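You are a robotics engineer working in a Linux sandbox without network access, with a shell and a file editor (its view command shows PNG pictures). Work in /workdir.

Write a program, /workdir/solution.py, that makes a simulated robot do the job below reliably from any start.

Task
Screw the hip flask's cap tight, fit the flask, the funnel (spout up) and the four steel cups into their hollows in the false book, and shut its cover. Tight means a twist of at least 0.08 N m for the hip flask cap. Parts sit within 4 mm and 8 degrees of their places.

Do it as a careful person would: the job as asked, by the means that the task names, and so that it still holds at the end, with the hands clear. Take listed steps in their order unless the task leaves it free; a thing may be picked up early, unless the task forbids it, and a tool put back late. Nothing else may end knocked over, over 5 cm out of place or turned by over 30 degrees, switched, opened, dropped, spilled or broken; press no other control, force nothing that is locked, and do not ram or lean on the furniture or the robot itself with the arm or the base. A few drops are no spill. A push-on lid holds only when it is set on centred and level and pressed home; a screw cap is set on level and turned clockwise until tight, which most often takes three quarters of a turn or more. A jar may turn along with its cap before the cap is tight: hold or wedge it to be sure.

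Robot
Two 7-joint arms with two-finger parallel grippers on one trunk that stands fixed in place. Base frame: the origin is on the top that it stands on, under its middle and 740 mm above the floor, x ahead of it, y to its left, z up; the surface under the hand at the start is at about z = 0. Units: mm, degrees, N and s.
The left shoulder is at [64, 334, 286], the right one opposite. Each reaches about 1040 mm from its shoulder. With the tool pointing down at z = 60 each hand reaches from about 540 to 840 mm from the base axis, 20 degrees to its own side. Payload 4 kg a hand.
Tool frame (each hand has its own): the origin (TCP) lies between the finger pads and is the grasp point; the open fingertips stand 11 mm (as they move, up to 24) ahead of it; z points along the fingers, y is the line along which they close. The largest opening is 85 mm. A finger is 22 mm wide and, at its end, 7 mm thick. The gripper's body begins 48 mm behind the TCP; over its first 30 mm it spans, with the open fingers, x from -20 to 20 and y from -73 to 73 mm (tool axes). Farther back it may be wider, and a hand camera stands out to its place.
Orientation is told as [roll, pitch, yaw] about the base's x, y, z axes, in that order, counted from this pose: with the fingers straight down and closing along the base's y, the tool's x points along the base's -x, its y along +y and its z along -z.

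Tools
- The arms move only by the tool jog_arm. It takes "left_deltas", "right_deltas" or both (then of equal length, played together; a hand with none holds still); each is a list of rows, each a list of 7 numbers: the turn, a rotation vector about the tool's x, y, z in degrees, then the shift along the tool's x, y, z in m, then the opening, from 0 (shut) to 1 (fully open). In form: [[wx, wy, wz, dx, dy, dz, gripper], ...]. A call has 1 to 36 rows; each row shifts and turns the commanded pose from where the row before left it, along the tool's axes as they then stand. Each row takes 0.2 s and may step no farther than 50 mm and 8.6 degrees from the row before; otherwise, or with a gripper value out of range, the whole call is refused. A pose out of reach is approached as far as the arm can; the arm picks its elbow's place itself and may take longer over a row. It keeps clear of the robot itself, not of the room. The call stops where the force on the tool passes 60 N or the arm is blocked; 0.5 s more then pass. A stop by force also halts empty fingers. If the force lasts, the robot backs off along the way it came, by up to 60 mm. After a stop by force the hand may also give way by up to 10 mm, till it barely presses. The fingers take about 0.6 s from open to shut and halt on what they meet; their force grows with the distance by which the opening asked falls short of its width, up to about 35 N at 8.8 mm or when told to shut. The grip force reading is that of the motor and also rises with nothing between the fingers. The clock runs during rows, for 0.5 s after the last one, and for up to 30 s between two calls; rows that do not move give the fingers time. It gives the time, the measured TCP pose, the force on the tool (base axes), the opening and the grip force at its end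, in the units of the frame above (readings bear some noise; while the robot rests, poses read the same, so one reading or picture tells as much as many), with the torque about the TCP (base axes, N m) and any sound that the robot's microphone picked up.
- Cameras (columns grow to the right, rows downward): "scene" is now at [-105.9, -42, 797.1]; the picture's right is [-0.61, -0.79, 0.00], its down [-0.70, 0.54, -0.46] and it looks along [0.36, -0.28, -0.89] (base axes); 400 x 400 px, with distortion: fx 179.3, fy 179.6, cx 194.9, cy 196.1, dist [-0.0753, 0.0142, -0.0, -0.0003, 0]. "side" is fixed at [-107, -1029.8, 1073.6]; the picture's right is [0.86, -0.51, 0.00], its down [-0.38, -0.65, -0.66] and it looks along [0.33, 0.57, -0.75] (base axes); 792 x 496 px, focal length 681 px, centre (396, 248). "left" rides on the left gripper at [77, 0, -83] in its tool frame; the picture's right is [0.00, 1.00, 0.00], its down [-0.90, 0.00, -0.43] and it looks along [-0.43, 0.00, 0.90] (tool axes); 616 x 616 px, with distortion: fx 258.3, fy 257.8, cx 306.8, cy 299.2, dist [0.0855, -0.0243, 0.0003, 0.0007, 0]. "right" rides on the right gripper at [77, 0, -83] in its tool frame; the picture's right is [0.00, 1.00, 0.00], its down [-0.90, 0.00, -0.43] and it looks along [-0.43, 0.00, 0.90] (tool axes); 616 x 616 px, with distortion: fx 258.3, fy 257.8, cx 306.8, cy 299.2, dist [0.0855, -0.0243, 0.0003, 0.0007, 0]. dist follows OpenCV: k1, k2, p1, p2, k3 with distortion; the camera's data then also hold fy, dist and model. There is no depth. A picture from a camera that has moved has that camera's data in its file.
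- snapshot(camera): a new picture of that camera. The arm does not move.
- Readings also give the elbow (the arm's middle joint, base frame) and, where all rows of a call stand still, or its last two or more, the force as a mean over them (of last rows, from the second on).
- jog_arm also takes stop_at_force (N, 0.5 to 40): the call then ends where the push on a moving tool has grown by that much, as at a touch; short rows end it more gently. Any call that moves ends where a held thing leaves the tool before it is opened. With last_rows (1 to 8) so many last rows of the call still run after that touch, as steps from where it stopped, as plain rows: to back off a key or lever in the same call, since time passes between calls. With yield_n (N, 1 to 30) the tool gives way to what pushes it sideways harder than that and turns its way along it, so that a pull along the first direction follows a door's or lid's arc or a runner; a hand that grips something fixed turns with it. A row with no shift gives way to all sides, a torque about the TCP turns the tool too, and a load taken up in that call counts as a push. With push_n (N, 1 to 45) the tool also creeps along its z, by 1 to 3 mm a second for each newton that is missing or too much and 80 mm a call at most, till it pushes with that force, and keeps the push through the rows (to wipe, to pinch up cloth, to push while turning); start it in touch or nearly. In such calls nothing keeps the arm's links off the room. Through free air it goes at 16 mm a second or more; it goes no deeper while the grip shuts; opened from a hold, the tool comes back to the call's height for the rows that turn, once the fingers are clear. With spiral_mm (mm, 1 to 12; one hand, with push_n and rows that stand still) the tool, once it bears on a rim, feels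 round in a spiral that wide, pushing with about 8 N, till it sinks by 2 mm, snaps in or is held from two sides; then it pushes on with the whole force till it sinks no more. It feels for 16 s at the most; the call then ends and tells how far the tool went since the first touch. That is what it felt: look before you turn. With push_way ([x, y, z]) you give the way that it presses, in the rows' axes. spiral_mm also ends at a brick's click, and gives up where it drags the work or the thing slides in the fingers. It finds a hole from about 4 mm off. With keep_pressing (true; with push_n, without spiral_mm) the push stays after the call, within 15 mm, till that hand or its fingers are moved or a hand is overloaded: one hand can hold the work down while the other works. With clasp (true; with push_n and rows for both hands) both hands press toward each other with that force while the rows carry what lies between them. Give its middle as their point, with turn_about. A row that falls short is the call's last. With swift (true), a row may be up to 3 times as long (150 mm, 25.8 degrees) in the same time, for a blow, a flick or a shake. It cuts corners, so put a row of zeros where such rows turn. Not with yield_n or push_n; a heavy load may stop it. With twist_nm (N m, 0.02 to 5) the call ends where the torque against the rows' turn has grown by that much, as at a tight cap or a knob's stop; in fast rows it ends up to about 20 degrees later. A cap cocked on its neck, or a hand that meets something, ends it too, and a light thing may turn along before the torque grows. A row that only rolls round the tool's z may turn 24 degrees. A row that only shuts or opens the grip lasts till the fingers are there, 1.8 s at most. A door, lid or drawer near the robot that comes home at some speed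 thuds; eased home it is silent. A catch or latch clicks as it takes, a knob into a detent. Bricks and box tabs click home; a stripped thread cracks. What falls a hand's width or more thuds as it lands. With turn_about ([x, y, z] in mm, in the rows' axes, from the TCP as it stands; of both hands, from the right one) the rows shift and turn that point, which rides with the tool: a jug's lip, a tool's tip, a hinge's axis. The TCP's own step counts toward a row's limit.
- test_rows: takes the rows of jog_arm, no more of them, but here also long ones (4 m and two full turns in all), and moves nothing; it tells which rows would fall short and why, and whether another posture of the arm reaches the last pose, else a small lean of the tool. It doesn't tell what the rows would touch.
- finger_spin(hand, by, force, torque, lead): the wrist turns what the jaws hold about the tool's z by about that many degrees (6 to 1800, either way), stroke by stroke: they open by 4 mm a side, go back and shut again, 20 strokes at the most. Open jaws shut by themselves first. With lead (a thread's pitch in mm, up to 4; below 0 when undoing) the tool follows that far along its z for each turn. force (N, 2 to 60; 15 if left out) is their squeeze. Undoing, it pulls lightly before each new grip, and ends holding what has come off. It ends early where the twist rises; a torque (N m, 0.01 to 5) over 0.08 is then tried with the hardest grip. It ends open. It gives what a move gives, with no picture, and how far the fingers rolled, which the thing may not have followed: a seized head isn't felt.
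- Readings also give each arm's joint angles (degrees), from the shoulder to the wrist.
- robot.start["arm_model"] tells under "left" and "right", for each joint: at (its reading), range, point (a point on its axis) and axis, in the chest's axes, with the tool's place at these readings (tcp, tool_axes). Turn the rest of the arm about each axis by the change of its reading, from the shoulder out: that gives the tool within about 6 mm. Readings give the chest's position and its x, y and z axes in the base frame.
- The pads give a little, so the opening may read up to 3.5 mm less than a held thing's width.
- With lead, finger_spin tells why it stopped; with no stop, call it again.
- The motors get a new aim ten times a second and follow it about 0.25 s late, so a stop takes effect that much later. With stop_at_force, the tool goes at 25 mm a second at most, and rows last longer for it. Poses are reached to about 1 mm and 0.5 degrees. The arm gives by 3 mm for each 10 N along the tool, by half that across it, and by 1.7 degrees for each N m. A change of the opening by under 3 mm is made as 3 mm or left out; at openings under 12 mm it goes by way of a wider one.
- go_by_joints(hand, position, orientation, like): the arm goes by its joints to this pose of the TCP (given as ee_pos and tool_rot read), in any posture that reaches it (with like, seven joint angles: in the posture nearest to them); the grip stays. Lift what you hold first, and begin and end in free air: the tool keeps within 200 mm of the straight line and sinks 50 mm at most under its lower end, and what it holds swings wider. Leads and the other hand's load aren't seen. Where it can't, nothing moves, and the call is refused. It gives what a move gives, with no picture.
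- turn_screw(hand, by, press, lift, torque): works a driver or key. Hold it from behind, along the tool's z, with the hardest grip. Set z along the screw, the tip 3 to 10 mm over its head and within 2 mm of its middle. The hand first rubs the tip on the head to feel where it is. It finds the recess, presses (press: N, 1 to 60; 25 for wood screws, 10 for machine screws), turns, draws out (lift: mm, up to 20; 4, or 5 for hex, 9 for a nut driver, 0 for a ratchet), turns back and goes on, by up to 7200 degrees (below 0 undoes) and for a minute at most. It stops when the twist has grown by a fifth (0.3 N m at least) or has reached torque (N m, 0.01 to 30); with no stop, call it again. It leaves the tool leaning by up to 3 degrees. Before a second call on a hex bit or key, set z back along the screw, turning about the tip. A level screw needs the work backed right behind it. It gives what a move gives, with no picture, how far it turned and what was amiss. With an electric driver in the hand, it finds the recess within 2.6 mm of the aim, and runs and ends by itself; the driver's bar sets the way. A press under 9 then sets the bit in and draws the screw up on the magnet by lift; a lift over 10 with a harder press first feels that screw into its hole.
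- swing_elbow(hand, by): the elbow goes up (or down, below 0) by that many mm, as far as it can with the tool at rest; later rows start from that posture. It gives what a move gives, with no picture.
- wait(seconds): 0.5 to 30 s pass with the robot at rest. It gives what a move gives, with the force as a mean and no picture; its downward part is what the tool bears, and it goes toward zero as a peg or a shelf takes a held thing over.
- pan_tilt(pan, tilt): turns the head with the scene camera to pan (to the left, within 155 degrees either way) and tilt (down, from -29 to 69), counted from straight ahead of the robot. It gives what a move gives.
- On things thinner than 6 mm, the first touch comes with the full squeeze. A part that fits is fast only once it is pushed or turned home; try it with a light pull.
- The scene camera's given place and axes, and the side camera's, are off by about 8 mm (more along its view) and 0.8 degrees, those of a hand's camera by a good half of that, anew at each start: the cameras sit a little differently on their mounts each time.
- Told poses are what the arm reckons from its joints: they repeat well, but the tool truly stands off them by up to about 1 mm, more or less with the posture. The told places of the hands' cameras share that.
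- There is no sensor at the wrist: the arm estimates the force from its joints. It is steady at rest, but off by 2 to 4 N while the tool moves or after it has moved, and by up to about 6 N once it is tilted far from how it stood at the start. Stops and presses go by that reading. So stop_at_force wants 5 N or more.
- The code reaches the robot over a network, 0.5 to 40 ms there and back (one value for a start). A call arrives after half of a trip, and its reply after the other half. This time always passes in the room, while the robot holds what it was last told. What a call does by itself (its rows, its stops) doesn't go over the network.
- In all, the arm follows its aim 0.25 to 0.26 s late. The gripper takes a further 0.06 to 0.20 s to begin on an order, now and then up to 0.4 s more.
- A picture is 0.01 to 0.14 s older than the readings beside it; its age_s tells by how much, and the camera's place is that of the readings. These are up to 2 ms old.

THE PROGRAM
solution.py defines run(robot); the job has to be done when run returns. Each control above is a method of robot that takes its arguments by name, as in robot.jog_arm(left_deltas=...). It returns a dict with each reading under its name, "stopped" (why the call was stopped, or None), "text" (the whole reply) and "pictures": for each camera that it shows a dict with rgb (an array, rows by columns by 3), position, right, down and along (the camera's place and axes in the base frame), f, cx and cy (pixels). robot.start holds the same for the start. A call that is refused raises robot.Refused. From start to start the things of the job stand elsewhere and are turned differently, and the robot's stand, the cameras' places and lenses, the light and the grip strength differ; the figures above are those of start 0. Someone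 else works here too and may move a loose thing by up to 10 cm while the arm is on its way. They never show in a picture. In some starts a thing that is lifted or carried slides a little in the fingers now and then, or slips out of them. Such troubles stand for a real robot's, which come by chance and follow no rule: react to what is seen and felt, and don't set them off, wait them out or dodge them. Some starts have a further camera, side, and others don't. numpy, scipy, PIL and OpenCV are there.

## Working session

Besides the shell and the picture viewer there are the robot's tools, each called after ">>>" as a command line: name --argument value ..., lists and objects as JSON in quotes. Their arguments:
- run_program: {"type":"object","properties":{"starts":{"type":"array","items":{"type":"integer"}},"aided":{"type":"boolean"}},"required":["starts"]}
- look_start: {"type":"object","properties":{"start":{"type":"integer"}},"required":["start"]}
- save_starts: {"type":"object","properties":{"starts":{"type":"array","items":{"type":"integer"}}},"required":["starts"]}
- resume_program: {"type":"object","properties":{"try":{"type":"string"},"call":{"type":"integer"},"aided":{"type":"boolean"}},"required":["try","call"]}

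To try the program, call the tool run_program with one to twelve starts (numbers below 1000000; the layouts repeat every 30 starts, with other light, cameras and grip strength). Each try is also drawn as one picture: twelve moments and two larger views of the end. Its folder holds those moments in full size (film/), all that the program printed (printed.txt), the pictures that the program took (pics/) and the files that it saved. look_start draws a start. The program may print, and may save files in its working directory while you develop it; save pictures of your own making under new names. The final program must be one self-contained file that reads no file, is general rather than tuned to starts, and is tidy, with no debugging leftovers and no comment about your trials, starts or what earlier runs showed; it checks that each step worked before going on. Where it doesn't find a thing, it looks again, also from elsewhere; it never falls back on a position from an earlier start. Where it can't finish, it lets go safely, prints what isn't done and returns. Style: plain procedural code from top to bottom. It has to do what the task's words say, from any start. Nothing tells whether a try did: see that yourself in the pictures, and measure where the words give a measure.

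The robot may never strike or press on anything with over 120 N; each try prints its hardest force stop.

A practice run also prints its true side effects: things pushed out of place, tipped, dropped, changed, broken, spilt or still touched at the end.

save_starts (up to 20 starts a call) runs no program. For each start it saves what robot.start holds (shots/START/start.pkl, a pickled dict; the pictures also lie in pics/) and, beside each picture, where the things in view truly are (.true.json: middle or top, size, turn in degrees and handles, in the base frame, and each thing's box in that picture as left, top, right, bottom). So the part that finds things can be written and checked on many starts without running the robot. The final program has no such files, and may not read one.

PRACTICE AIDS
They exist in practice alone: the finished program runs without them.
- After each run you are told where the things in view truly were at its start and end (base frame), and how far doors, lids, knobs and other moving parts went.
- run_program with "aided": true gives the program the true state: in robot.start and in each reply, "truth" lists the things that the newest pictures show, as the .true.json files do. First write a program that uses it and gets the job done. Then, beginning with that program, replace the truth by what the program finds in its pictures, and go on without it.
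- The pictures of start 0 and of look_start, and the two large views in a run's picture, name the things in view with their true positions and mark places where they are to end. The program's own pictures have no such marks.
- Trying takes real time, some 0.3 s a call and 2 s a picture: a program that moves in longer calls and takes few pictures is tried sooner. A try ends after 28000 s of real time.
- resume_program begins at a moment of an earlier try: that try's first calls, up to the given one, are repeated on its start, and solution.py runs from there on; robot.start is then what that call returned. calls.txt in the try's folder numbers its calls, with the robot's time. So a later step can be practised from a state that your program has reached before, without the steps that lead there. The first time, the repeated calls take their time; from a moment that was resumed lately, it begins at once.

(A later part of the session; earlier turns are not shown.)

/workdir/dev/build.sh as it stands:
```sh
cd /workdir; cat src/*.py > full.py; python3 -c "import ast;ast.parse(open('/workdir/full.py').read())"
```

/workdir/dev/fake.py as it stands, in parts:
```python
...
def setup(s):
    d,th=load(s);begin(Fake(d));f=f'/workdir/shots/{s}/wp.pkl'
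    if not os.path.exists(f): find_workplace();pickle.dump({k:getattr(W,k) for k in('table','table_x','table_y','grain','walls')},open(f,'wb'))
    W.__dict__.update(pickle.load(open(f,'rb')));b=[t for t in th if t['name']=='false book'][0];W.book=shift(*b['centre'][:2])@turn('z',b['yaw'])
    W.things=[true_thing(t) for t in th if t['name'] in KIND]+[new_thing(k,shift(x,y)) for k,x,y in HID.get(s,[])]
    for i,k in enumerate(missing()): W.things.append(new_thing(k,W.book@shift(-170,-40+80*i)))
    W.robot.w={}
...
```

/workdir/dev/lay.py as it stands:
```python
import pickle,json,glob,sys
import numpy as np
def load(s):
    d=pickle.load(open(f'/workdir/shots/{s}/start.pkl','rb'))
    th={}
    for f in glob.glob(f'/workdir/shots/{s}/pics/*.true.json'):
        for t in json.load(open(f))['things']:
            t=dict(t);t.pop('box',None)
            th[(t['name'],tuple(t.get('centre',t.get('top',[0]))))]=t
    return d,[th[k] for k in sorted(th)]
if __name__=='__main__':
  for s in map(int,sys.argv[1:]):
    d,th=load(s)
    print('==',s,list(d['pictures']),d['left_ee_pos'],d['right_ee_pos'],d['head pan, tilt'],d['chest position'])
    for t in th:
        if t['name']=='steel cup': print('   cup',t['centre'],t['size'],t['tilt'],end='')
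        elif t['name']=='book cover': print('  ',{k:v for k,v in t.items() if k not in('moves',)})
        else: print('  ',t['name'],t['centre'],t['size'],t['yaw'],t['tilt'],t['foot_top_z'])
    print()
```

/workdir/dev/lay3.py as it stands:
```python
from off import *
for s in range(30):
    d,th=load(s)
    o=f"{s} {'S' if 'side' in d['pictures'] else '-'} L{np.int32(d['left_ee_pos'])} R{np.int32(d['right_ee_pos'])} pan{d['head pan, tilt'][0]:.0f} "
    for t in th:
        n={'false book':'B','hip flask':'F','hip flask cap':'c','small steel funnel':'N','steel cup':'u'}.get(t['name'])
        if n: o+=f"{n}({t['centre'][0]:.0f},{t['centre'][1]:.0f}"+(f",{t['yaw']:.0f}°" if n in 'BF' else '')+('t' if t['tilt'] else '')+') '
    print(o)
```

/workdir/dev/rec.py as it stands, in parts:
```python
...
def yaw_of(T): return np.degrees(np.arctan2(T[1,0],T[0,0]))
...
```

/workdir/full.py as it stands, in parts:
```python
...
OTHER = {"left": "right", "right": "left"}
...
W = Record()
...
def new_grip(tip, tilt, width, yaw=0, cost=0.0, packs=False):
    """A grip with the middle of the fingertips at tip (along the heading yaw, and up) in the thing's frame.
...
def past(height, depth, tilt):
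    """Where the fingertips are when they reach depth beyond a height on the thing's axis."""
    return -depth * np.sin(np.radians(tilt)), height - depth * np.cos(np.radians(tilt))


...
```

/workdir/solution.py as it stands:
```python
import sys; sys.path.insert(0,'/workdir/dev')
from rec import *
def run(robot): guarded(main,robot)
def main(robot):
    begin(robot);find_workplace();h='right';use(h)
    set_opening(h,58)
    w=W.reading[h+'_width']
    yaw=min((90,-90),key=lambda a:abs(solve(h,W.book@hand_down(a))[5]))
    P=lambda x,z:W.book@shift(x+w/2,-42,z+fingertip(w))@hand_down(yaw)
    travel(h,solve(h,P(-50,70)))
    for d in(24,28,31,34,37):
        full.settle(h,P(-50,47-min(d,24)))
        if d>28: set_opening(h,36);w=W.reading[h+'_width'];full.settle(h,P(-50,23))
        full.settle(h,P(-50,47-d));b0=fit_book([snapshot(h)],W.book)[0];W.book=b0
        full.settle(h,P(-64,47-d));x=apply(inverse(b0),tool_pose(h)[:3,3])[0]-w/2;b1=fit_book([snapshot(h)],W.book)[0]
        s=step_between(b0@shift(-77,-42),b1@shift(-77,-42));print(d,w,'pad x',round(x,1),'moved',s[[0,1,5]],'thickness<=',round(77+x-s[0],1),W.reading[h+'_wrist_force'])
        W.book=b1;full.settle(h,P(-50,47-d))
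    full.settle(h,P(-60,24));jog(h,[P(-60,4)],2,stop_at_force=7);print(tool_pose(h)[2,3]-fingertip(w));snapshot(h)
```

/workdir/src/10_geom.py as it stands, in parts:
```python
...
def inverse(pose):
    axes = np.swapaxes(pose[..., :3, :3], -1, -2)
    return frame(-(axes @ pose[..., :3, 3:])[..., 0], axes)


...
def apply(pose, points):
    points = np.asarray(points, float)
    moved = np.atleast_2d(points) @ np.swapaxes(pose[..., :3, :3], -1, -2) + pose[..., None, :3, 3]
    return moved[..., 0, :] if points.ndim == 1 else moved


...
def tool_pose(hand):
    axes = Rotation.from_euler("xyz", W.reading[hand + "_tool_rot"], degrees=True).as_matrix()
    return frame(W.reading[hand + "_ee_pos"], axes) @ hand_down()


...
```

```bash
cd /workdir && cat src/80_cap.py src/85_pack.py src/90_run.py dev/sol_cap.py dev/rec.py dev/fake.py dev/f1.py dev/fall.sh dev/off.py
```

```text
# ---------------------------------------------------------------- the cap

def the(kind):
    """The nearest thing of a kind that is not packed yet, searching for it if need be."""
    if kind in missing() or W.last_seen is not None:
        free = [hand for hand in OTHER if W.held[hand] is None]
        search(min(free, key=lambda hand: length(W.shoulder[hand] - W.book[:3, 3])), W.last_seen)
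        W.last_seen = None
    loose = [thing for thing in W.things if thing.kind == kind and thing.hollow is None]
    if not loose:
        raise Trouble(f"a {kind} is nowhere to be seen")
    return min(loose, key=lambda thing: min([way[0] for way in ways_to_take(thing)], default=np.inf)) if loose[1:] else loose[0]


def ready_cap(cap):
    """Move the cap, if need be, to where a hand can take it from straight above. Gives that hand."""
    for _ in range(5):
        ways = ways_to_take(cap)
        square = [way for way in ways if way[2].packs and way[0] < 25]
        if square:
            return min(square, key=lambda way: way[0])[1]
        if min([way[0] for way in ways], default=np.inf) > 20 and W.cover > 120 and distance_to(book_solids()[-1], cap.pose[:3, 3]) < 150:
            swing_cover(COVER_UPRIGHT)
            continue
        hands = [hand for hand in W.calibrated if W.held[hand] is None or W.held[hand] is cap]
        onward = [(0 if grip.packs else 30, hand, grip) for hand in hands for grip in grips_for("cap") if grip.tilt in (0, 60)]
        plan = best_move(cap, ways, *relay_poses(cap, onward))
        if np.isinf(plan.cost):
            break
        make_move(cap, plan)
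    raise Trouble("there is no way to take the cap")


def turning_poses(hand, neck, grip):
    """Tool poses over the neck, in clockwise order, from one end of the wrist's roll to the other."""
    poses = frame(neck) @ turn("z", np.arange(0, 360, 8)) @ grip
    roll = solve(hand, poses)[:, 5]
    return poses[np.argsort(roll)][np.abs(np.sort(roll)) < 155]


def holding_grips():
    """Grips low on the flask's body that leave room for the other hand above."""
    grips = []
    for tilt, height in ((80, 44), (70, 30), (-62, 56), (-54, 46)):
        grips += [new_grip((-10, height), tilt, 58, 90), new_grip((-3, height), tilt, 20)]
    return grips


def stations(hand, flask, cap):
    """Poses for the flask in which the other hand can hold it while this one fetches the cap and turns it on.

    They are given as (cost, pose, the other hand's grip), the best first.
    """
    helper, cap_grip, holds = OTHER[hand], grips_for("cap")[0], holding_grips()
    poses = (frame(free_spots(flask, 75))[:, None] @ turn("z", np.arange(0, 360, 20))).reshape(-1, 4, 4)
    if flask.grip is None and flask.pose[2, 2] > 0.9:
        poses = np.concatenate([spun("flask", flask.pose), poses])
    over = solve(hand, shift(*poses[:, :2, 3].T, 160) @ hand_down())
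    poses = poses[in_range(over * (1, 1, 1, 1, 1, 0))]
    costs, joints = map(np.array, zip(*[grip_costs(helper, "flask", poses, hold, obstacles(helper, [flask], other_arm=False), 14)
                                        for hold in holds]))
    costs += np.maximum(np.abs(length(poses[:, :2, 3] - W.shoulder[hand][:2]) - 450) - 120, 0) / 30
    costs += length(poses[:, :3, 3] - cap.pose[:3, 3]) / 150 + 20 * (length(poses[:, :3, 3] - flask.pose[:3, 3]) > 1)
    bodies, found = obstacles(hand, [flask, cap], other_arm=False), []
    for i, j in zip(*np.unravel_index(np.argsort(costs, None)[:min(np.isfinite(costs).sum(), 300)], costs.shape)):
        arm, holder = arm_solids(helper, joints[i, j]), hand_spheres(holds[i].width)
        balls = [solid(frame(centre), [radius] * 3, radius, "arm")
                 for centre, radius in zip(apply(poses[j] @ holds[i].pose, holder[:, :3]), holder[:, 3]) if 15 < radius < 30]
        turning = solve(hand, turning_poses(hand, apply(poses[j], CAP_SEAT * UP), cap_grip.pose)[::3])
        room = clearance(hand, turning, 28, bodies + arm[:5] + balls).min()
        if room > 8:
            fetch = grip_costs(hand, "cap", spun("cap", cap.pose), cap_grip, bodies + arm + thing_solids(flask, poses[j]), 14)[0]
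            found += [(costs[i, j] + 100 / room + fetch.min(), poses[j], holds[i])] * bool(np.isfinite(fetch.min()))
        if len(found) == 20:
            break
    return sorted(found, key=lambda station: station[0])


def hold_flask(hand, flask, cap):
    """Stand the flask where the hand can cap it, and have the other hand hold it there."""
    found = stations(hand, flask, cap)
    if not found:
        swing_cover(other_cover_angle())
        raise Trouble("there is no place where both hands can work on the flask")
    costs, poses, holds = zip(*found)
    index = 0 if length(poses[0][:3, 3] - flask.pose[:3, 3]) < 1 else carry(flask, np.array(poses), np.array(costs) - costs[0])
    pose = min(spun("flask", flask.pose), key=lambda pose: length(step_between(pose, poses[index])))
    take(OTHER[hand], flask, holds[index], pose)


def bring_cap(hand, flask, cap):
    """Fetch the cap and hold it just over the neck, with the wrist wound back."""
    if cap.grip is None:
        ways = [way for way in ways_to_take(cap) if way[2].packs]
        if not ways:
            raise Trouble("the cap cannot be taken while the flask is held")
        _, _, grip, pose, _ = min(ways, key=lambda way: way[0])
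        take(hand, cap, grip, pose)
        lift(hand)
    tool = turning_poses(hand, apply(flask.pose, NECK_TOP * UP), cap.grip)[0]
    spin = frame((0, 0, 0), (tool @ inverse(cap.grip))[:3, :3])
    travel(hand, solve(hand, shift(z=35) @ tool))
    for height in (12, 4):
        view = check_held(hand)
        bodies = screens_near(flask.pose[:3, 3], [view], [flask])
        bodies[id(view)] = [body for body in bodies[id(view)] if body.name == "thing"]
        pose, score = refine("flask", flask.pose, [view], bodies, frame(middle_of(flask)), (2, 2, 0, 0, 0, 2), 0.004)
        print("neck", score, step_between(flask.pose, pose), "cap", step_between(inverse(W.grip[hand].pose), inverse(cap.grip)))
        if score < 0.25:
            raise Trouble("the flask's neck is not to be seen")
        settle(hand, frame(apply(pose, (NECK_TOP + height) * UP)) @ spin @ cap.grip)
    return apply(pose, NECK_TOP * UP)


# ---------------------------------------------------------------- packing

def hollows(kind):
    """The poses in the book's frame in which things of a kind are to lie."""
    if kind == "cup":
        return [shift(x, y, HOLLOW_FLOOR) for x, y in CUP_HOLLOWS]
    if kind == "funnel":
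        return [shift(*FUNNEL_HOLLOW, HOLLOW_FLOOR)]
    return [shift(*FLASK_HOLLOW, HOLLOW_FLOOR) @ turn("z", 180) @ resting(kind, 90)]


def pack(kind):
    """Fill all the hollows for a kind of thing."""
    while True:
        filled = [thing.hollow for thing in W.things if thing.hollow is not None]
        empty = [hollow for hollow in hollows(kind) if not any(np.allclose(hollow, other) for other in filled)]
        if not empty:
            return
        thing = the(kind)
        thing.hollow = empty[carry(thing, W.book @ np.array(empty), packing=True)]


# ---------------------------------------------------------------- the job

def begin(robot):
    W.robot, W.reading = robot, robot.start
    W.shoulder = {"left": np.array([60, 330, 285.8]), "right": np.array([60, -330, 285.8])}
    W.head = np.array([-150.0, -20.0, 800.0])
    W.aim = {hand: tool_pose(hand) for hand in OTHER}
    W.opening = {hand: FULL_OPENING for hand in OTHER}
    W.mount = {hand: np.eye(4) for hand in OTHER}
    W.held, W.grip, W.parked = (dict.fromkeys(OTHER) for _ in range(3))
    W.parts, W.things, W.walls, W.clutter = list(PARTS), [], [], []
    W.book_views, W.shunned, W.calibrated = [], [], set()
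    W.book, W.cover, W.last_seen = None, COVER_OPEN, None


import sys; sys.path.insert(0,'/workdir/dev')
from rec import *
def run(robot): guarded(main,robot)
def tr(): return [(t['name'][-3:],t['centre'],t['yaw'],t['tilt']) for t in W.truth if 'flask' in t['name']]
def main(robot):
    begin(robot);find_workplace()
    flask,cap=the('flask'),the('cap')
    h=ready_cap(cap);o=OTHER[h]
    hold_flask(h,flask,cap)
    neck=bring_cap(h,flask,cap);snapshot(o);show(h,'over',tr())
    print(jog(h,[shift(z=-14)@W.aim[h]],1.5,stop_at_force=7));snapshot(o);show(h,'down',tr())
    for i in range(7):
        c=frame((W.aim[h]@inverse(cap.grip))[:3,3])
        why=jog(h,[c@turn('z',-a)@inverse(c)@W.aim[h] for a in range(8,41,8)],push_n=6,twist_nm=.3);W.aim[h][2,3]=tool_pose(h)[2,3];snapshot(o);show(h,'turn',tr(),W.reading[o+'_wrist_torque'])
        if why: break
    for tq in(.15,.25):
        take_reading(h,robot.finger_spin(hand=h,by=180,force=25,torque=tq,lead=2));snapshot(o);show(h,'spin',tr())
    W.aim[h]=tool_pose(h);let_go(h,34)
    W.things=[t for t in W.things if t is not cap];W.parts=['capped flask']+PARTS[2:];flask.kind='capped flask'
    for k in('capped flask','funnel','cup'): pack(k)
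    look_at(h,apply(W.book,(0,0,25)),230)
    swing_cover(COVER_AJAR)
# dev wrapper: records every picture with readings, truth and program state
import sys,pickle,time,traceback; sys.path.insert(0,'/workdir')
import full
from full import *
np.set_printoptions(precision=1,suppress=True,linewidth=170)
PICS=[];TRUTH={}
def yaw_of(T): return np.degrees(np.arctan2(T[1,0],T[0,0]))
class Spy:
    def __init__(s,r): s.r=r;s.start=r.start;s.Refused=r.Refused
    def __getattr__(s,n):
        def f(**k):
            try: o=getattr(s.r,n)(**k)
            except s.Refused as e: print('   REFUSED',n,e);raise
            if n=='test_rows' and 'fall short' in o['text']: print('   TEST',len(list(k.values())[0]),o['text'][-200:].replace('\n',' '))
            if n in('go_by_joints','swing_elbow'): print('  ',n,k['hand'],W.reading['time'],'->',o['time'])
            if n=='snapshot':
                d=dict(o['pictures'][k['camera']]);d['rgb']=cv2.imencode('.png',np.asarray(d['rgb']))[1]
                d.update(cam=k['camera'],truth=o.get('truth'),reading={a:b for a,b in W.reading.items() if a not in('pictures','truth','arm_model')},
                  book=W.book,cover=W.cover,tag=[f.name for f in traceback.extract_stack()[-6:-2]],things=[Record(**{**vars(t),'views':[]}) for t in W.things],held={h:[i for i,t in enumerate(W.things) if t is W.held[h]] for h in OTHER},mount=dict(W.mount),grips=dict(W.grip))
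                PICS.append(d);W.truth=o.get('truth')
            return o
        return f
def save():
    pickle.dump((PICS,{k:getattr(W,k) for k in('mount','table','table_x','table_y','grain','walls','book') if hasattr(W,k)}),open('pics.pkl','wb'))
def guarded(main,robot):
    t=time.time()
    try: main(Spy(robot))
    except Exception: print(traceback.format_exc()[-900:])
    save();print('real',round(time.time()-t),'sim',W.reading['time'])
KIND={'hip flask':'flask','hip flask cap':'cap','small steel funnel':'funnel','steel cup':'cup'}
def true_thing(t):
    k=KIND[t['name']];half={'flask':53,'cap':7.5,'funnel':19,'cup':18.5}[k]
    T=turn('z',t['yaw'])@turn('x',t['tilt']);T=frame(t['centre'])@T@shift(z=-half)
    return new_thing(k,T)
def all_truth():
    D={}
    for p in PICS:
        for t in p['truth'] or []:
            if t['name'] in KIND: D[(t['name'],round(t['centre'][0]/10),round(t['centre'][1]/10))]=t
    return [true_thing(t) for t in D.values()]

def err(t):
    T=[x for x in (getattr(W,'truth',None) or []) if KIND.get(x['name'])==t.kind.split()[-1]]
    if not T: return ''
    c=apply(t.pose,UP*{'flask':53,'cap':7.5,'funnel':19,'cup':18.5}[t.kind.split()[-1]]);x=min(T,key=lambda x:length(c-x['centre']))
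    return f"err{c-x['centre']} tilt {angle_between(t.pose[:3,2],UP):.0f}/{x['tilt']}"
def extra(r): return {k:v for k,v in r.items() if not k.startswith(('left_','right_','chest','head','text','truth','pictures','time','stopped in','arm_model')) and 'allow a turn' not in k and v}
def show(h,tag='',*a):
    r=W.reading;print(tag,r['time'],r[h+'_ee_pos'],'F',r[h+'_wrist_force'],'Tz',r[h+'_wrist_torque'][2],'w',r[h+'_width'],extra(r) or '',*a)
LOG=[]
def log(*a): LOG.append(' '.join(map(str,(W.reading['time'],)+a)));open('log.txt','a').write(LOG[-1]+'\n')
SCORES=[]
def hook(name,after):
    f=getattr(full,name)
    def g(*a,**k):
        t=time.time()
        try: r=f(*a,**k)
        except Trouble as e: log(name,'TROUBLE',e,np.round(SCORES[-2:],2).tolist());raise
        m=after(r,*a,**k)
        if m is not None: log(name,m,f'({time.time()-t:.0f}s)' if time.time()-t>2 else '')
        return r
    setattr(full,name,g);globals()[name]=g
hook('refine',lambda r,*a,**k:SCORES.append(r[1]))
hook('check_resting',lambda r,h,t:f"{t.kind} {np.round(SCORES[-2:],2).tolist()} {err(t)}")
hook('check_held',lambda r,h:f"{SCORES[-1]:.2f} w{W.reading[h+'_width']} {step_between(W.held[h].grip,W.grip[h].pose)[[0,1,2,4]]} {err(W.held[h])} pic{len(PICS)-1}")
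hook('plan_carry',lambda r,t,*a,**k:f"{t.kind} {np.int32(t.pose[:3,3])} {r.hand} tilt {r.grip.tilt} w{r.grip.width} cost {r.cost:.0f} cover {r.cover:.0f} final {r.final} to {np.int32(r.target[:3,3])}")
hook('identify',lambda r,p,v,c:f"{np.int32(p[:2])} {r[0].kind} {angle_between(r[0].pose[:3,2],UP):.0f} {r[1]:.2f} n{len(r[0].views)}" if r[0] and r[1]>.36 else None)
hook('take',lambda r,h,t,g,p:f"{h} {t.kind} tilt {g.tilt} w{W.reading[h+'_width']} f{W.reading[h+'_finger_force']}")
hook('take_reading',lambda r,h,rep:f"{h} {rep[h+'_ee_pos']} {extra(rep)}" if extra(rep) else None)
hook('search',lambda r,*a:f"missing {missing()} pics {len(PICS)}")
hook('swing_cover',lambda r,e:f"{r} {e}")
hook('refit_camera',lambda r,h:f"{h} {step_between(np.eye(4),W.mount[h])}")
hook('stations',lambda r,*a:f"{len(r)} {np.int32(r[0][1][:2,3])} {r[0][0]:.0f} tilt {r[0][2].tilt} w{r[0][2].width}" if r else 'NONE')
hook('detour',lambda r,a,b,m:f"{'NOWAY' if r is None else len(r)} {a} {b}")
# kinematic stand-in for the robot, to exercise the planners on all layouts
import off,os,rec
from rec import *
from off import load
from lay import load
class Fake:
    class Refused(Exception): pass
    def __init__(s,d): s.start=d;s.r={k:v for k,v in d.items() if k!='pictures'};s.r['stopped']=None;s.T={};s.q={}
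    def jog_arm(s,**k):
        h='left' if 'left_deltas' in k else 'right';T=s.T.get(h,tool_pose(h));q=s.q.get(h,solve(h,T))
        for r in k[h+'_deltas']:
            assert length(np.array(r[:3]))<=8.6 and length(np.array(r[3:6]))<=.05 and 0<=r[6]<=1,r
            T=T@nudge(np.r_[np.array(r[3:6])*1000,r[:3]]);q=solve(h,T,q[3])
        s.put(h,T,q,len(k[h+'_deltas'])*.2+.5);s.r[h+'_width']=max(r[6]*85,getattr(s,'w',{}).get(h,0));return s.r
    def put(s,h,T,q,dt):
        s.T[h],s.q[h]=T,q;s.r=dict(s.r);s.r['time']=round(s.r['time']+dt,1)
        s.r.update({h+'_ee_pos':T[:3,3].copy(),h+'_tool_rot':Rotation.from_matrix((T@inverse(hand_down()))[:3,:3]).as_euler('xyz',degrees=True),h+'_joint angles':JOINT_SIGNS[h]*np.insert(q,2,0),h+'_elbow':elbow_frame(h,q)[:3,3]})
    def go_by_joints(s,hand,like,**k):
        log('BYJOINTS');q=np.delete(JOINT_SIGNS[hand]*like,2);s.put(hand,forward(hand,q),q,8);return s.r
    def test_rows(s,**k): return {'text':''}
HID={16:[('cup',265,-557),('funnel',191,-469)]}
exec(open('/workdir/dev/hid.py').read()) if os.path.exists('/workdir/dev/hid.py') else 0
def setup(s):
    d,th=load(s);begin(Fake(d));f=f'/workdir/shots/{s}/wp.pkl'
    if not os.path.exists(f): find_workplace();pickle.dump({k:getattr(W,k) for k in('table','table_x','table_y','grain','walls')},open(f,'wb'))
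    W.__dict__.update(pickle.load(open(f,'rb')));b=[t for t in th if t['name']=='false book'][0];W.book=shift(*b['centre'][:2])@turn('z',b['yaw'])
    W.things=[true_thing(t) for t in th if t['name'] in KIND]+[new_thing(k,shift(x,y)) for k,x,y in HID.get(s,[])]
    for i,k in enumerate(missing()): W.things.append(new_thing(k,W.book@shift(-170,-40+80*i)))
    W.robot.w={}
def cal(h):
    V=[]
    for _ in range(3): V.append(look_at(h,apply(W.book,(0,0,25)),270,V))
    W.calibrated.add(h)
full.calibrate=cal
full.look=lambda h:Record(name=h,tool=tool_pose(h),told=tool_pose(h)@frame(CAMERA_PLACE))
full.check_resting=lambda h,t,*a:None;full.check_held=lambda h:None;full.fit_book=lambda v,b,*a:(b,0,0)
_take,_let=full.take,full.let_go
def tk(h,t,g,p,*a): W.robot.w[h]=g.width;return _take(h,t,g,p,*a)
def lg(h,o): W.robot.w[h]=0;return _let(h,o)
full.take,full.let_go=tk,lg
from fake import *
full.screens_near=lambda p,v,*a:{id(v[0]):[]};full.refine=lambda k,p,*a:(p,1)
full.print=lambda *a:0
for s in (map(int,sys.argv[2:]) if sys.argv[2:] else range(int(sys.argv[1]),30,2)):
    LOG.clear();t=time.time();res='ok'
    try:
        setup(s);use(min(OTHER,key=lambda h:length(W.shoulder[h]-W.book[:3,3])));flask,cap=the('flask'),the('cap')
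        h=ready_cap(cap)
        try: hold_flask(h,flask,cap)
        except Trouble: hold_flask(h,flask,cap)
        bring_cap(h,flask,cap);W.things=[x for x in W.things if x is not cap];W.parts=['capped flask']+PARTS[2:];flask.kind='capped flask'
        full.let_go(h,34);full.let_go(OTHER[h],W.grip[OTHER[h]].width+14)
        for k in('capped flask','funnel','cup'): pack(k)
        full.swing_cover(COVER_AJAR)
    except Trouble as e: res='FAIL '+str(e)+' '+str([f.name for f in traceback.extract_tb(e.__traceback__) if f.name!='g'][1:])
    o=[]
    for l in LOG:
        w=l.split()
        if w[1]=='take' and w[2]!='TROUBLE': o.append(w[2][0].upper()+{'flask':'F','capped':'G','cap':'c','funnel':'N','cup':'u'}[w[3]]+w[w.index('tilt')+1])
        if w[1]=='swing_cover': o.append('cov'+w[2][0]+w[3])
        if w[1]=='detour': o.append('~'+w[2])
        if w[1]=='BYJOINTS' or 'NONE' in w: o.append(w[1])
    print(s,f"{W.reading['time']:.0f}s cpu{time.time()-t:.0f}",' '.join(o),res,flush=True)
    if sys.argv[1]=='v': print('\n'.join(LOG))
cd /workdir/dev; export OMP_NUM_THREADS=1 OPENBLAS_NUM_THREADS=1; rm -f log.txt; (python3 f1.py 0 >/tmp/a 2>&1 & python3 f1.py 1 >/tmp/b 2>&1; wait); sort -n /tmp/a /tmp/b
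import sys,pickle,time,glob; sys.path.insert(0,'/workdir')
import full
from full import *
from lay import load
np.set_printoptions(precision=1,suppress=True,linewidth=170)
def init(r):
    W.reading=r;W.mount={h:np.eye(4) for h in OTHER}
    W.shoulder={'left':np.array([60,330,285.8]),'right':np.array([60,-330,285.8])};W.head=np.array([-150,-20,800.])
    W.aim={h:tool_pose(h) for h in OTHER};W.opening={h:85. for h in OTHER};W.held={h:None for h in OTHER}
    W.things=[];W.walls=[];W.clutter=[];W.cover=150.;W.book=None
def tile(ims,cols,name):
    H=max(i.shape[0] for i in ims);Wd=max(i.shape[1] for i in ims)
    ims=[np.pad(i,((0,H-i.shape[0]),(0,Wd-i.shape[1]),(0,0))) for i in ims]
    while len(ims)%cols: ims.append(ims[0]*0)
    cv2.imwrite(f'/workdir/v/{name}.png',np.vstack([np.hstack(ims[i:i+cols]) for i in range(0,len(ims),cols)]))
def yaw_of(T): return np.degrees(np.arctan2(T[1,0],T[0,0]))
def loadrun(path,upto=None):
    if not path.startswith('/'): path=glob.glob(f'/workdir/runs/{path}')[0]
    P,S=pickle.load(open(path+'/pics.pkl','rb'));init(P[0]['reading']);W.__dict__.update(S);V=[]
    mount=W.mount
    for d in P[:upto]:
        d['rgb']=cv2.imdecode(d['rgb'],1);W.reading=d['reading'];W.cover=d['cover'];W.book=d['book'];W.things=d['things'] if isinstance(d['things'],list) else [];W.mount=d.get('mount',mount)
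        v=make_view(d['cam'],d);v.truth=d['truth'];v.tag=d['tag'];v.reading=d['reading'];v.d=d;v.book=d['book'];V.append(v)
    W.views=V;W.book=S['book'] if upto is None else W.book;return V
def small(v,n=300): return cv2.resize(v.rgb[...,::-1],(n,n),interpolation=cv2.INTER_AREA)
KIND={'hip flask':'flask','hip flask cap':'cap','small steel funnel':'funnel','steel cup':'cup'}
def truths(V):
    D={}
    for v in V:
        for t in v.truth or []:
            if t['name'] in KIND: D[(t['name'],round(t['centre'][0]/10),round(t['centre'][1]/10))]=t
    return list(D.values())
def crop(v,kind,pose,n=200,half=None,draw=True):
    c=apply(pose,MIDDLE[kind]*UP);p=project(v,c);half=half or (70 if 'flask' in kind else 35)
    r=half*v.focal[0]/max(apply(inverse(camera(v)),c)[2],50);s=n/2/r
    M=np.array([[s,0,n/2-s*p[0]],[0,s,n/2-s*p[1]]]);im=cv2.warpAffine(v.rgb[...,::-1].copy(),M,(n,n),flags=cv2.INTER_CUBIC)
    if draw:
        pts=apply(pose,outline(kind,apply(inverse(pose),eye(v)))[0]);ok=in_sight(v,pts,v.screens)
        for q,o in zip(project(v,pts)@M[:,:2].T+M[:,2],ok): cv2.circle(im,np.clip(q*16,-9999,99999).round().astype(int).tolist(),16,(0,255,0) if o else (0,0,255),-1,cv2.LINE_AA,4)
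    return im
def recal(V):
    h=V[0].name;U=[v for v in V if v.name==h and fit_book([v],W.book,(4,3))[1]>120];W.book=fit_book(U,W.book,(4,3,2,2),h)[0]
```

```bash
cd /workdir && rm -f shots/*/wp.pkl && sh dev/build.sh && cp dev/sol_cap.py solution.py && cd dev && export OMP_NUM_THREADS=1 && python3 f1.py v 14 | cut -c1-260 | tail; python3 lay3.py | cut -c1-220
```

```text
14 0s cpu9 ~NOWAY ~NOWAY ~NOWAY ~NOWAY ~NOWAY ~NOWAY FAIL the right hand cannot get out of the way ['use', 'park', 'go_to_best']
0.0 detour NOWAY [ -0.7  21.   92.5  -0.   66.6 179.3] [-45.  -17.6 114.4   0.   83.2  90. ] 
0.0 detour NOWAY [ -0.7  21.   92.5  -0.   66.6 179.3] [-60.  -17.6 114.4   0.   83.2  90. ] 
0.0 detour NOWAY [ -0.7  21.   92.5  -0.   66.6 179.3] [-30.  -17.6 114.4   0.   83.2  90. ] 
0.0 detour NOWAY [ -0.7  21.   92.5  -0.   66.6 179.3] [-15.  -17.6 114.4   0.   83.2  90. ] 
0.0 detour NOWAY [ -0.7  21.   92.5  -0.   66.6 179.3] [-75.  -17.6 114.4   0.   83.2  90. ] 
0.0 detour NOWAY [ -0.7  21.   92.5  -0.   66.6 179.3] [-90.  -17.6 114.4   0.   83.2  90. ] 
0 S L[451 -89 299] R[ 400 -540  339] pan-38 B(253,-363,132°) F(402,-581,138°) c(452,-644) N(264,-544) u(32,-166) u(218,-184) u(380,-655) u(510,-587) 
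1 S L[536 -83 302] R[ 439 -496  310] pan-25 B(263,-226,-43°) F(300,-461,120°) c(196,-526) N(458,-560) u(-20,-225) u(343,-545) u(448,-724) 
2 S L[375  -7 246] R[ 418 -466  308] pan-28 B(252,-166,-48°) F(275,-371,-154°) c(369,-435) N(222,-527) u(-10,-210) u(357,-511) u(374,-331) 
3 S L[374 -36 253] R[ 460 -498  288] pan-49 B(351,-331,-132°) F(683,-646,156°) c(438,-543) N(532,-551) u(173,-454) u(177,-203) u(253,-513) u(357,-668) 
4 S L[543   0 282] R[ 433 -563  337] pan-30 B(478,-371,-4°) F(641,-434,136°t) c(562,-678) N(566,-788) u(131,-440) u(147,-301) u(538,-557) u(587,-494) 
5 S L[543 -12 284] R[ 449 -487  279] pan-39 B(333,-263,-152°) F(274,-496,73°) c(245,-565) N(324,-612) u(0,-128) u(199,-49) u(447,-592) u(574,-619) 
6 S L[376 -17 346] R[ 355 -549  355] pan-39 B(412,-383,-10°) F(543,-520,23°) c(338,-610) N(576,-741) u(158,-207) u(181,-446) u(474,-651) u(624,-485) 
7 S L[376 -12 255] R[ 411 -624  295] pan-36 B(523,-479,-18°) F(644,-656,69°t) c(551,-755t) N(442,-734) u(118,-255) u(141,-508) u(435,-619) u(726,-597) 
8 S L[543  -9 312] R[ 454 -497  324] pan-70 B(250,-573,-107°) F(44,-589,-128°) c(209,-855) N(309,-793) u(9,-171) u(24,-899) u(26,-412) u(117,-757) 
9 S L[451 -87 261] R[ 396 -612  301] pan-47 B(387,-287,-77°) F(272,-589,12°) c(373,-664) N(363,-573) u(31,-206) u(158,-81) u(285,-454) u(483,-529) 
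10 S L[542 -29 328] R[ 334 -504  257] pan-29 B(292,-217,110°) F(398,-596,-56°) c(355,-632) N(159,-384) u(-84,-234) u(222,-38) u(224,-448) u(358,-516) 
11 S L[542 -24 297] R[ 421 -545  352] pan-24 B(328,-314,64°) F(417,-562,-84°) c(462,-407) N(609,-590) u(125,-189) u(353,-662) u(587,-485) 
12 S L[543  -1 329] R[ 423 -539  343] pan-44 B(327,-376,-85°) F(583,-518,80°) c(586,-657) N(517,-646) u(-16,-237) u(80,-133) u(409,-630) u(604,-717) 
13 S L[539 -71 281] R[ 432 -541  331] pan-32 B(402,-346,-136°) F(525,-493,-19°) c(460,-726) N(320,-638) u(8,-211) u(225,-412) u(260,-515) u(375,-532) 
14 S L[455 614 294] R[ 498 -335  243] pan-3 B(262,65,-42°) F(398,174,18°) c(587,324) N(520,264) u(84,-57) u(376,274) u(450,288) 
15 S L[376  -6 264] R[ 503 -559  249] pan-28 B(303,-87,146°) F(38,-245,164°) c(-15,-199) N(162,-564) u(-19,-95) u(11,-492) u(105,-105) u(119,-466) 
16 S L[540 -52 294] R[ 413 -529  273] pan-38 B(366,-401,32°) F(584,-520,32°) c(500,-643) u(5,-246) u(244,-130) u(500,-564) 
17 S L[542 -35 325] R[ 474 -519  326] pan-45 B(375,-274,-129°) F(334,-447,161°) c(433,-566) N(224,-342) u(144,-146) u(207,-472) u(361,-597) u(411,-677) 
18 S L[541 -48 293] R[ 171 -661  329] pan-28 B(343,-354,-52°) F(533,-412,-84°) c(182,-496) N(331,-594) u(-37,-229) u(101,-143) u(413,-657) u(490,-598) 
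19 S L[375 -17 249] R[ 445 -479  281] pan-31 B(381,-234,173°) F(152,-365,83°) c(346,-658) N(226,-414) u(-12,-267) u(163,-98) u(298,-449) u(479,-560) 
20 S L[376  -7 262] R[ 418 -625  277] pan-41 B(360,-342,-136°) F(427,-517,-119°) c(412,-713) N(219,-532) u(151,-451) u(151,-299) u(423,-645) u(491,-621) 
21 S L[543 -10 291] R[ 480 -520  334] pan-28 B(273,-211,-75°) F(518,-330,42°) c(513,-502) N(379,-483) u(273,-476) u(290,-607) u(486,-615) 
22 S L[373 -42 279] R[ 211 -780  304] pan-29 B(427,-380,-150°) F(225,-531,125°) c(311,-474) N(470,-685) u(-27,-157) u(158,-342) u(315,-582) u(548,-565) 
23 S L[372 -53 340] R[ 408 -622  289] pan-41 B(371,-274,49°) F(526,-571,-37°) c(548,-528) N(318,-606) u(165,-266) u(197,-128) u(482,-465) u(558,-681) 
24 S L[543 -22 335] R[ 440 -535  355] pan-27 B(332,-419,-60°) F(433,-642,-147°) c(585,-598) N(473,-467) u(136,-274) u(255,-201) u(462,-737) u(575,-689) 
25 S L[538 -71 287] R[ 462 -542  303] pan-36 B(296,-274,142°) F(579,-653,-92°) c(547,-550) N(449,-497) u(55,-225) u(122,-149) u(310,-645) u(443,-724) 
26 S L[369 -74 334] R[ 426 -620  273] pan-49 B(386,-358,160°) F(500,-661,66°) c(114,-443) N(288,-543) u(51,-225) u(149,-308) u(400,-728) u(496,-760) 
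27 S L[541 -48 299] R[ 169 -662  329] pan-29 B(373,-325,-61°) F(572,-615,-54°) c(303,-573) N(160,-471) u(21,-175) u(115,-196) u(401,-724) u(477,-716) 
28 S L[376   1 261] R[ 375 -507  321] pan-57 B(336,-378,-178°) F(91,-445,118°) c(481,-580) N(297,-608) u(-25,-282) u(68,-159) u(446,-672) u(541,-511) 
29 S L[371 -54 253] R[ 169 -663  325] pan-40 B(315,-356,136°) F(430,-743,-129°) N(310,-614) u(86,-418) u(195,-264) u(408,-689) u(534,-738) 
```

>>> run_program --starts '[9]' --aided true

```text
start 9: the program ran to its end; ended at 137 s after 97 calls; force stops 0; side effects: none; picture: runs/015_start9/film.png
truly, at the start (base frame, mm): false book middle [387.0, -287.0, 24.0], turned -77.0 degrees; hip flask middle [272.0, -589.0, 53.0], turned 12.0 degrees; small steel funnel middle [363.0, -573.0, 19.0], turned -133.0 degrees; steel cup middle [285.0, -454.0, 18.0], turned -139.0 degrees; steel cup middle [483.0, -529.0, 18.0], turned 156.0 degrees; steel cup middle [158.0, -81.0, 18.0], turned 53.0 degrees; steel cup middle [31.0, -206.0, 18.0], turned 104.0 degrees; hip flask cap middle [373.0, -664.0, 8.0], turned -16.0 degrees; book cover middle [349.0, -123.0, 94.0], turned to 150.0 degrees (shut 0.0, open 150.0)
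truly, at the end (base frame, mm): false book middle [387.0, -287.0, 24.0], turned -77.0 degrees; hip flask middle [584.0, -508.0, 10.0], turned 7.0 degrees; small steel funnel middle [363.0, -573.0, 19.0], turned -133.0 degrees; steel cup middle [285.0, -454.0, 18.0], turned -139.0 degrees; steel cup middle [483.0, -529.0, 18.0], turned 156.0 degrees; steel cup middle [158.0, -81.0, 18.0], turned 53.0 degrees; steel cup middle [31.0, -206.0, 18.0], turned 104.0 degrees; hip flask cap middle [373.0, -664.0, 8.0], turned -16.0 degrees; book cover middle [349.0, -123.0, 94.0], turned to 150.0 degrees (shut 0.0, open 150.0)
truly, parts that move: book cover turns from 0 (shut) to 150 (open) degrees: 150 at the start, 150 to 150 on the way, 150 at the end
   swing_elbow right 12.6 -> 13.7
   swing_elbow right 22.1 -> 24.6
   swing_elbow right 32.1 -> 33.5
   swing_elbow right 108.3 -> 109.5
Traceback (most recent call last):
  File "/workdir/dev/rec.py", line 27, in guarded
    try: main(Spy(robot))
         ~~~~^^^^^^^^^^^^
  File "solution.py", line 9, in main
    hold_flask(h,flask,cap)
    ~~~~~~~~~~^^^^^^^^^^^^^
  File "/workdir/full.py", line 1636, in hold_flask
    take(OTHER[hand], flask, holds[index], pose)
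    ~~~~^^^^^^^^^^^^^^^^^^^^^^^^^^^^^^^^^^^^^^^^
  File "/workdir/dev/rec.py", line 57, in g
    try: r=f(*a,**k)
           ~^^^^^^^^
  File "/workdir/full.py", line 1414, in take
    lose(thing, "did not come to lie between the fingers")
    ~~~~^^^^^^^^^^^^^^^^^^^^^^^^^^^^^^^^^^^^^^^^^^^^^^^^^^
  File "/workdir/full.py", line 1352, in lose
    raise Trouble(f"the {thing.kind} {why}")
full.Trouble: the flask did not come to lie between the fingers

real 151 sim 137.0
```

```bash
cd /workdir && cat runs/015_start9/log.txt | cut -c1-200; tail -32 runs/015_start9/calls.txt | cut -c1-160
```

```text
16.7 refit_camera right [ 2.3  0.5 -1.8  0.  -0.7  0.5] 
39.3 detour 6 [  0.   50.8  41.5  -0.   87.7 -45. ] [ 105.    -3.6  125.6   -0.    58.1 -135. ] 
48.3 detour 4 [ 105.    -3.6  125.6   -0.    58.1 -135. ] [60.  32.  77.1  0.  70.9 45. ] 
68.0 refit_camera right [ 1.7  0.5 -1.6  0.  -0.6  0.4] 
68.0 identify [ 290 -592] cap 0 0.41 n4 
68.0 identify [150 -69] cup 0 0.59 n4 
68.0 identify [ 490 -540] cup 0 0.62 n4 
68.0 identify [ 362 -572] funnel 0 0.66 n4 
68.0 identify [ 273 -440] cup 0 0.60 n4 
68.0 identify [ 375 -663] cap 0 0.76 n4 
75.5 identify [ 372 -664] cap 0 0.76 n4 (3s)
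75.5 identify [  15 -211] cup 0 0.71 n4 
75.5 identify [ 290 -592] flask 0 0.56 n4 
75.5 search missing [] pics 14 (86s)
75.5 stations 15 [ 579 -443] 35 tilt -62 w58 
75.5 plan_carry flask [ 271 -589    0] right tilt 0 w20 cost 2 cover 150 final True to [ 579 -443    0] 
84.3 check_resting flask [0.58, 0.65] err[-0.3 -0.3  0. ] tilt 0/0 
89.9 take right flask tilt 0 w20.0 f27.7 (12s)
91.6 check_held 0.64 w20.0 [ 0.4  0.2  0.1 -0.3] err[-0.7 -0.4  0.2] tilt 1/0 pic15 
94.9 check_held 0.67 w20.0 [ 0.2  0.1  0.4 -0.7] err[-1.7 -0.5 -0.2] tilt 0/1 pic16 
101.3 check_resting flask [0.6, 0.6] err[-0.2 -0.2  0. ] tilt 0/0 
119.2 refit_camera left [ 3.7 -2.3  1.5 -0.  -0.2 -0. ] 
125.4 check_resting flask [0.81, 0.81] err[2.4 0.4 0. ] tilt 0/0 
133.5 take_reading left [585.2, -417.5, 65.4] {'stopped': 'stopped in row 5 (left hand): the held thing left the tool; the commanded pose is now the measured one'} 
137.0 take TROUBLE the flask did not come to lie between the fingers [0.81, 0.81]
66 97.8 s jog_arm
67 98.9 s jog_arm
68 100.0 s jog_arm
69 101.3 s jog_arm
70 101.3 s snapshot
71 101.5 s test_rows
72 105.0 s jog_arm
73 105.0 s test_rows
74 108.3 s jog_arm
75 109.5 s swing_elbow
76 109.5 s test_rows
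77 113.2 s jog_arm
78 113.2 s snapshot
79 113.3 s test_rows
80 116.2 s jog_arm
81 116.2 s snapshot
82 116.3 s test_rows
83 119.2 s jog_arm
84 119.2 s snapshot
85 121.7 s jog_arm
86 121.7 s test_rows
87 125.4 s jog_arm
88 125.4 s snapshot
89 125.5 s test_rows
90 126.8 s jog_arm
91 129.5 s jog_arm
92 131.2 s jog_arm
93 132.1 s jog_arm
94 133.5 s jog_arm
95 134.6 s jog_arm
96 135.7 s jog_arm
97 137.0 s jog_arm
```

View /workdir/runs/015_start9/film.png

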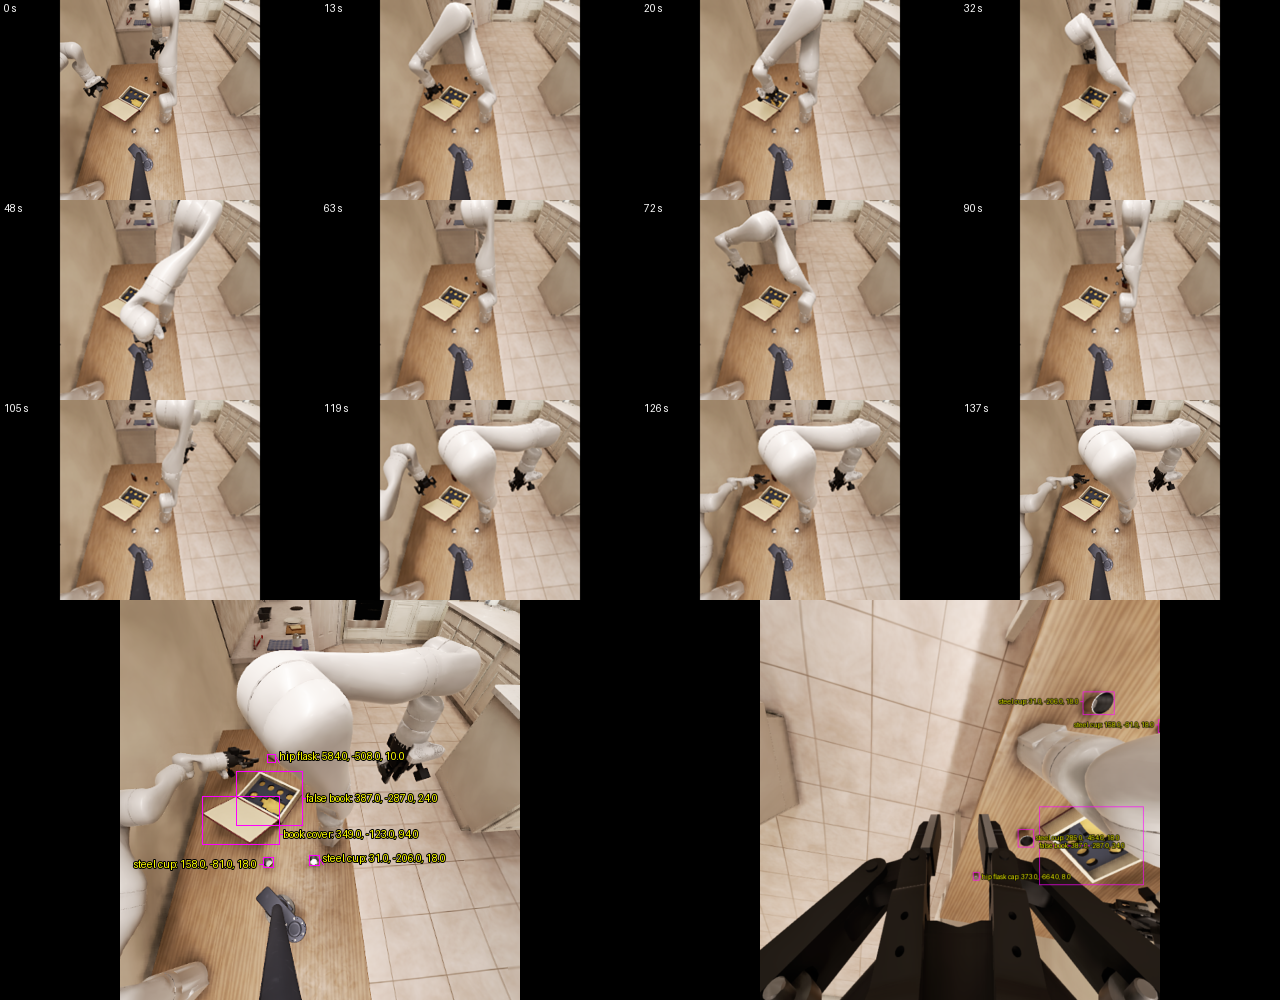

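```bash
cd /workdir && python3 - <<'E'
import re
p='src/80_cap.py';s=open(p).read()
s=s.replace("grips += [new_grip((-10, height), tilt, 58, 90), new_grip((-3, height), tilt, 20)]","grips += [new_grip(past(height, 12, tilt), tilt, 58, 90), new_grip(past(height, 3, tilt), tilt, 20)]")
s=s.replace("((80, 44), (70, 30), (-62, 56), (-54, 46))","((80, 46), (70, 34), (-62, 60), (-54, 50))")
open(p,'w').write(s)
E
sh dev/build.sh; cd dev; export OMP_NUM_THREADS=1; cat > f2.py <<'E'
from fake import *
for s in map(int,sys.argv[1:]):
    setup(s);print(s,yaw_of(W.table),W.table_x,W.table_y,[apply(inverse(W.table),tool_pose(h)[:3,3]) for h in OTHER],[apply(inverse(W.table),W.shoulder[h]) for h in OTHER])
E
python3 f2.py 14 1 12 0 7
```

```text
14 44.75 [-241.7  958.3] (np.float64(-313.6020574230423), np.float64(373.1202904883261)) [array([756. , 115.8, 294.3]), array([ 118.2, -589. ,  243.8])] [array([274.9, 192.1, 285.8]), array([-189.7, -276.6,  285.8])]
1 -45.75 [-188.7 1011.3] (np.float64(-272.2927351422752), np.float64(436.24896835323375)) [array([434.1, 326.1, 302.5]), array([662. , -32. , 310.6])] [array([-194.5,  273.2,  285.8]), array([ 278.2, -187.3,  285.8])]
12 -44.75 [-110.  1103.3] (np.float64(-265.1202904883261), np.float64(433.6020574230423)) [array([386.5, 381.6, 329.4]), array([680.5, -84.4, 343.8])] [array([-189.7,  276.6,  285.8]), array([ 274.9, -192.1,  285.8])]
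0 -45.75 [-127. 1073.] (np.float64(-266.2927351422752), np.float64(424.24896835323375)) [array([378.5, 260.9, 299. ]), array([666.2, -90.4, 339.2])] [array([-194.5,  273.2,  285.8]), array([ 278.2, -187.3,  285.8])]
7 -44.75 [-110. 1140.] (np.float64(-265.1202904883261), np.float64(445.6020574230423)) [array([275.9, 255.8, 255.6]), array([ 731.5, -154.2,  295. ])] [array([-189.7,  276.6,  285.8]), array([ 274.9, -192.1,  285.8])]
```

>>> run_program --starts '[9]' --aided true

```text
start 9: the program ran to its end; ended at 97 s after 59 calls; force stops 0; side effects: none; picture: runs/016_start9/film.png
truly, at the start (base frame, mm): false book middle [387.0, -287.0, 24.0], turned -77.0 degrees; hip flask middle [272.0, -589.0, 53.0], turned 12.0 degrees; small steel funnel middle [363.0, -573.0, 19.0], turned -133.0 degrees; steel cup middle [285.0, -454.0, 18.0], turned -139.0 degrees; steel cup middle [483.0, -529.0, 18.0], turned 156.0 degrees; steel cup middle [158.0, -81.0, 18.0], turned 53.0 degrees; steel cup middle [31.0, -206.0, 18.0], turned 104.0 degrees; hip flask cap middle [373.0, -664.0, 8.0], turned -16.0 degrees; book cover middle [349.0, -123.0, 94.0], turned to 150.0 degrees (shut 0.0, open 150.0)
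truly, at the end (base frame, mm): false book middle [387.0, -287.0, 24.0], turned -77.0 degrees; hip flask middle [272.0, -589.0, 53.0], turned 12.0 degrees; small steel funnel middle [363.0, -573.0, 19.0], turned -133.0 degrees; steel cup middle [285.0, -454.0, 18.0], turned -139.0 degrees; steel cup middle [483.0, -529.0, 18.0], turned 156.0 degrees; steel cup middle [158.0, -81.0, 18.0], turned 53.0 degrees; steel cup middle [31.0, -206.0, 18.0], turned 104.0 degrees; hip flask cap middle [373.0, -664.0, 8.0], turned -16.0 degrees; book cover middle [366.0, -197.0, 139.0], turned to 91.5 degrees (shut 0.0, open 150.0)
truly, parts that move: book cover turns from 0 (shut) to 150 (open) degrees: 150 at the start, 91.5 to 150 on the way, 91.5 at the end
   swing_elbow right 12.7 -> 13.8
   swing_elbow right 22.1 -> 24.6
   swing_elbow right 32.0 -> 33.4
Traceback (most recent call last):
  File "/workdir/dev/rec.py", line 27, in guarded
    try: main(Spy(robot))
         ~~~~^^^^^^^^^^^^
  File "solution.py", line 9, in main
    hold_flask(h,flask,cap)
    ~~~~~~~~~~^^^^^^^^^^^^^
  File "/workdir/full.py", line 1632, in hold_flask
    raise Trouble("there is no place where both hands can work on the flask")
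full.Trouble: there is no place where both hands can work on the flask

real 98 sim 96.9
```

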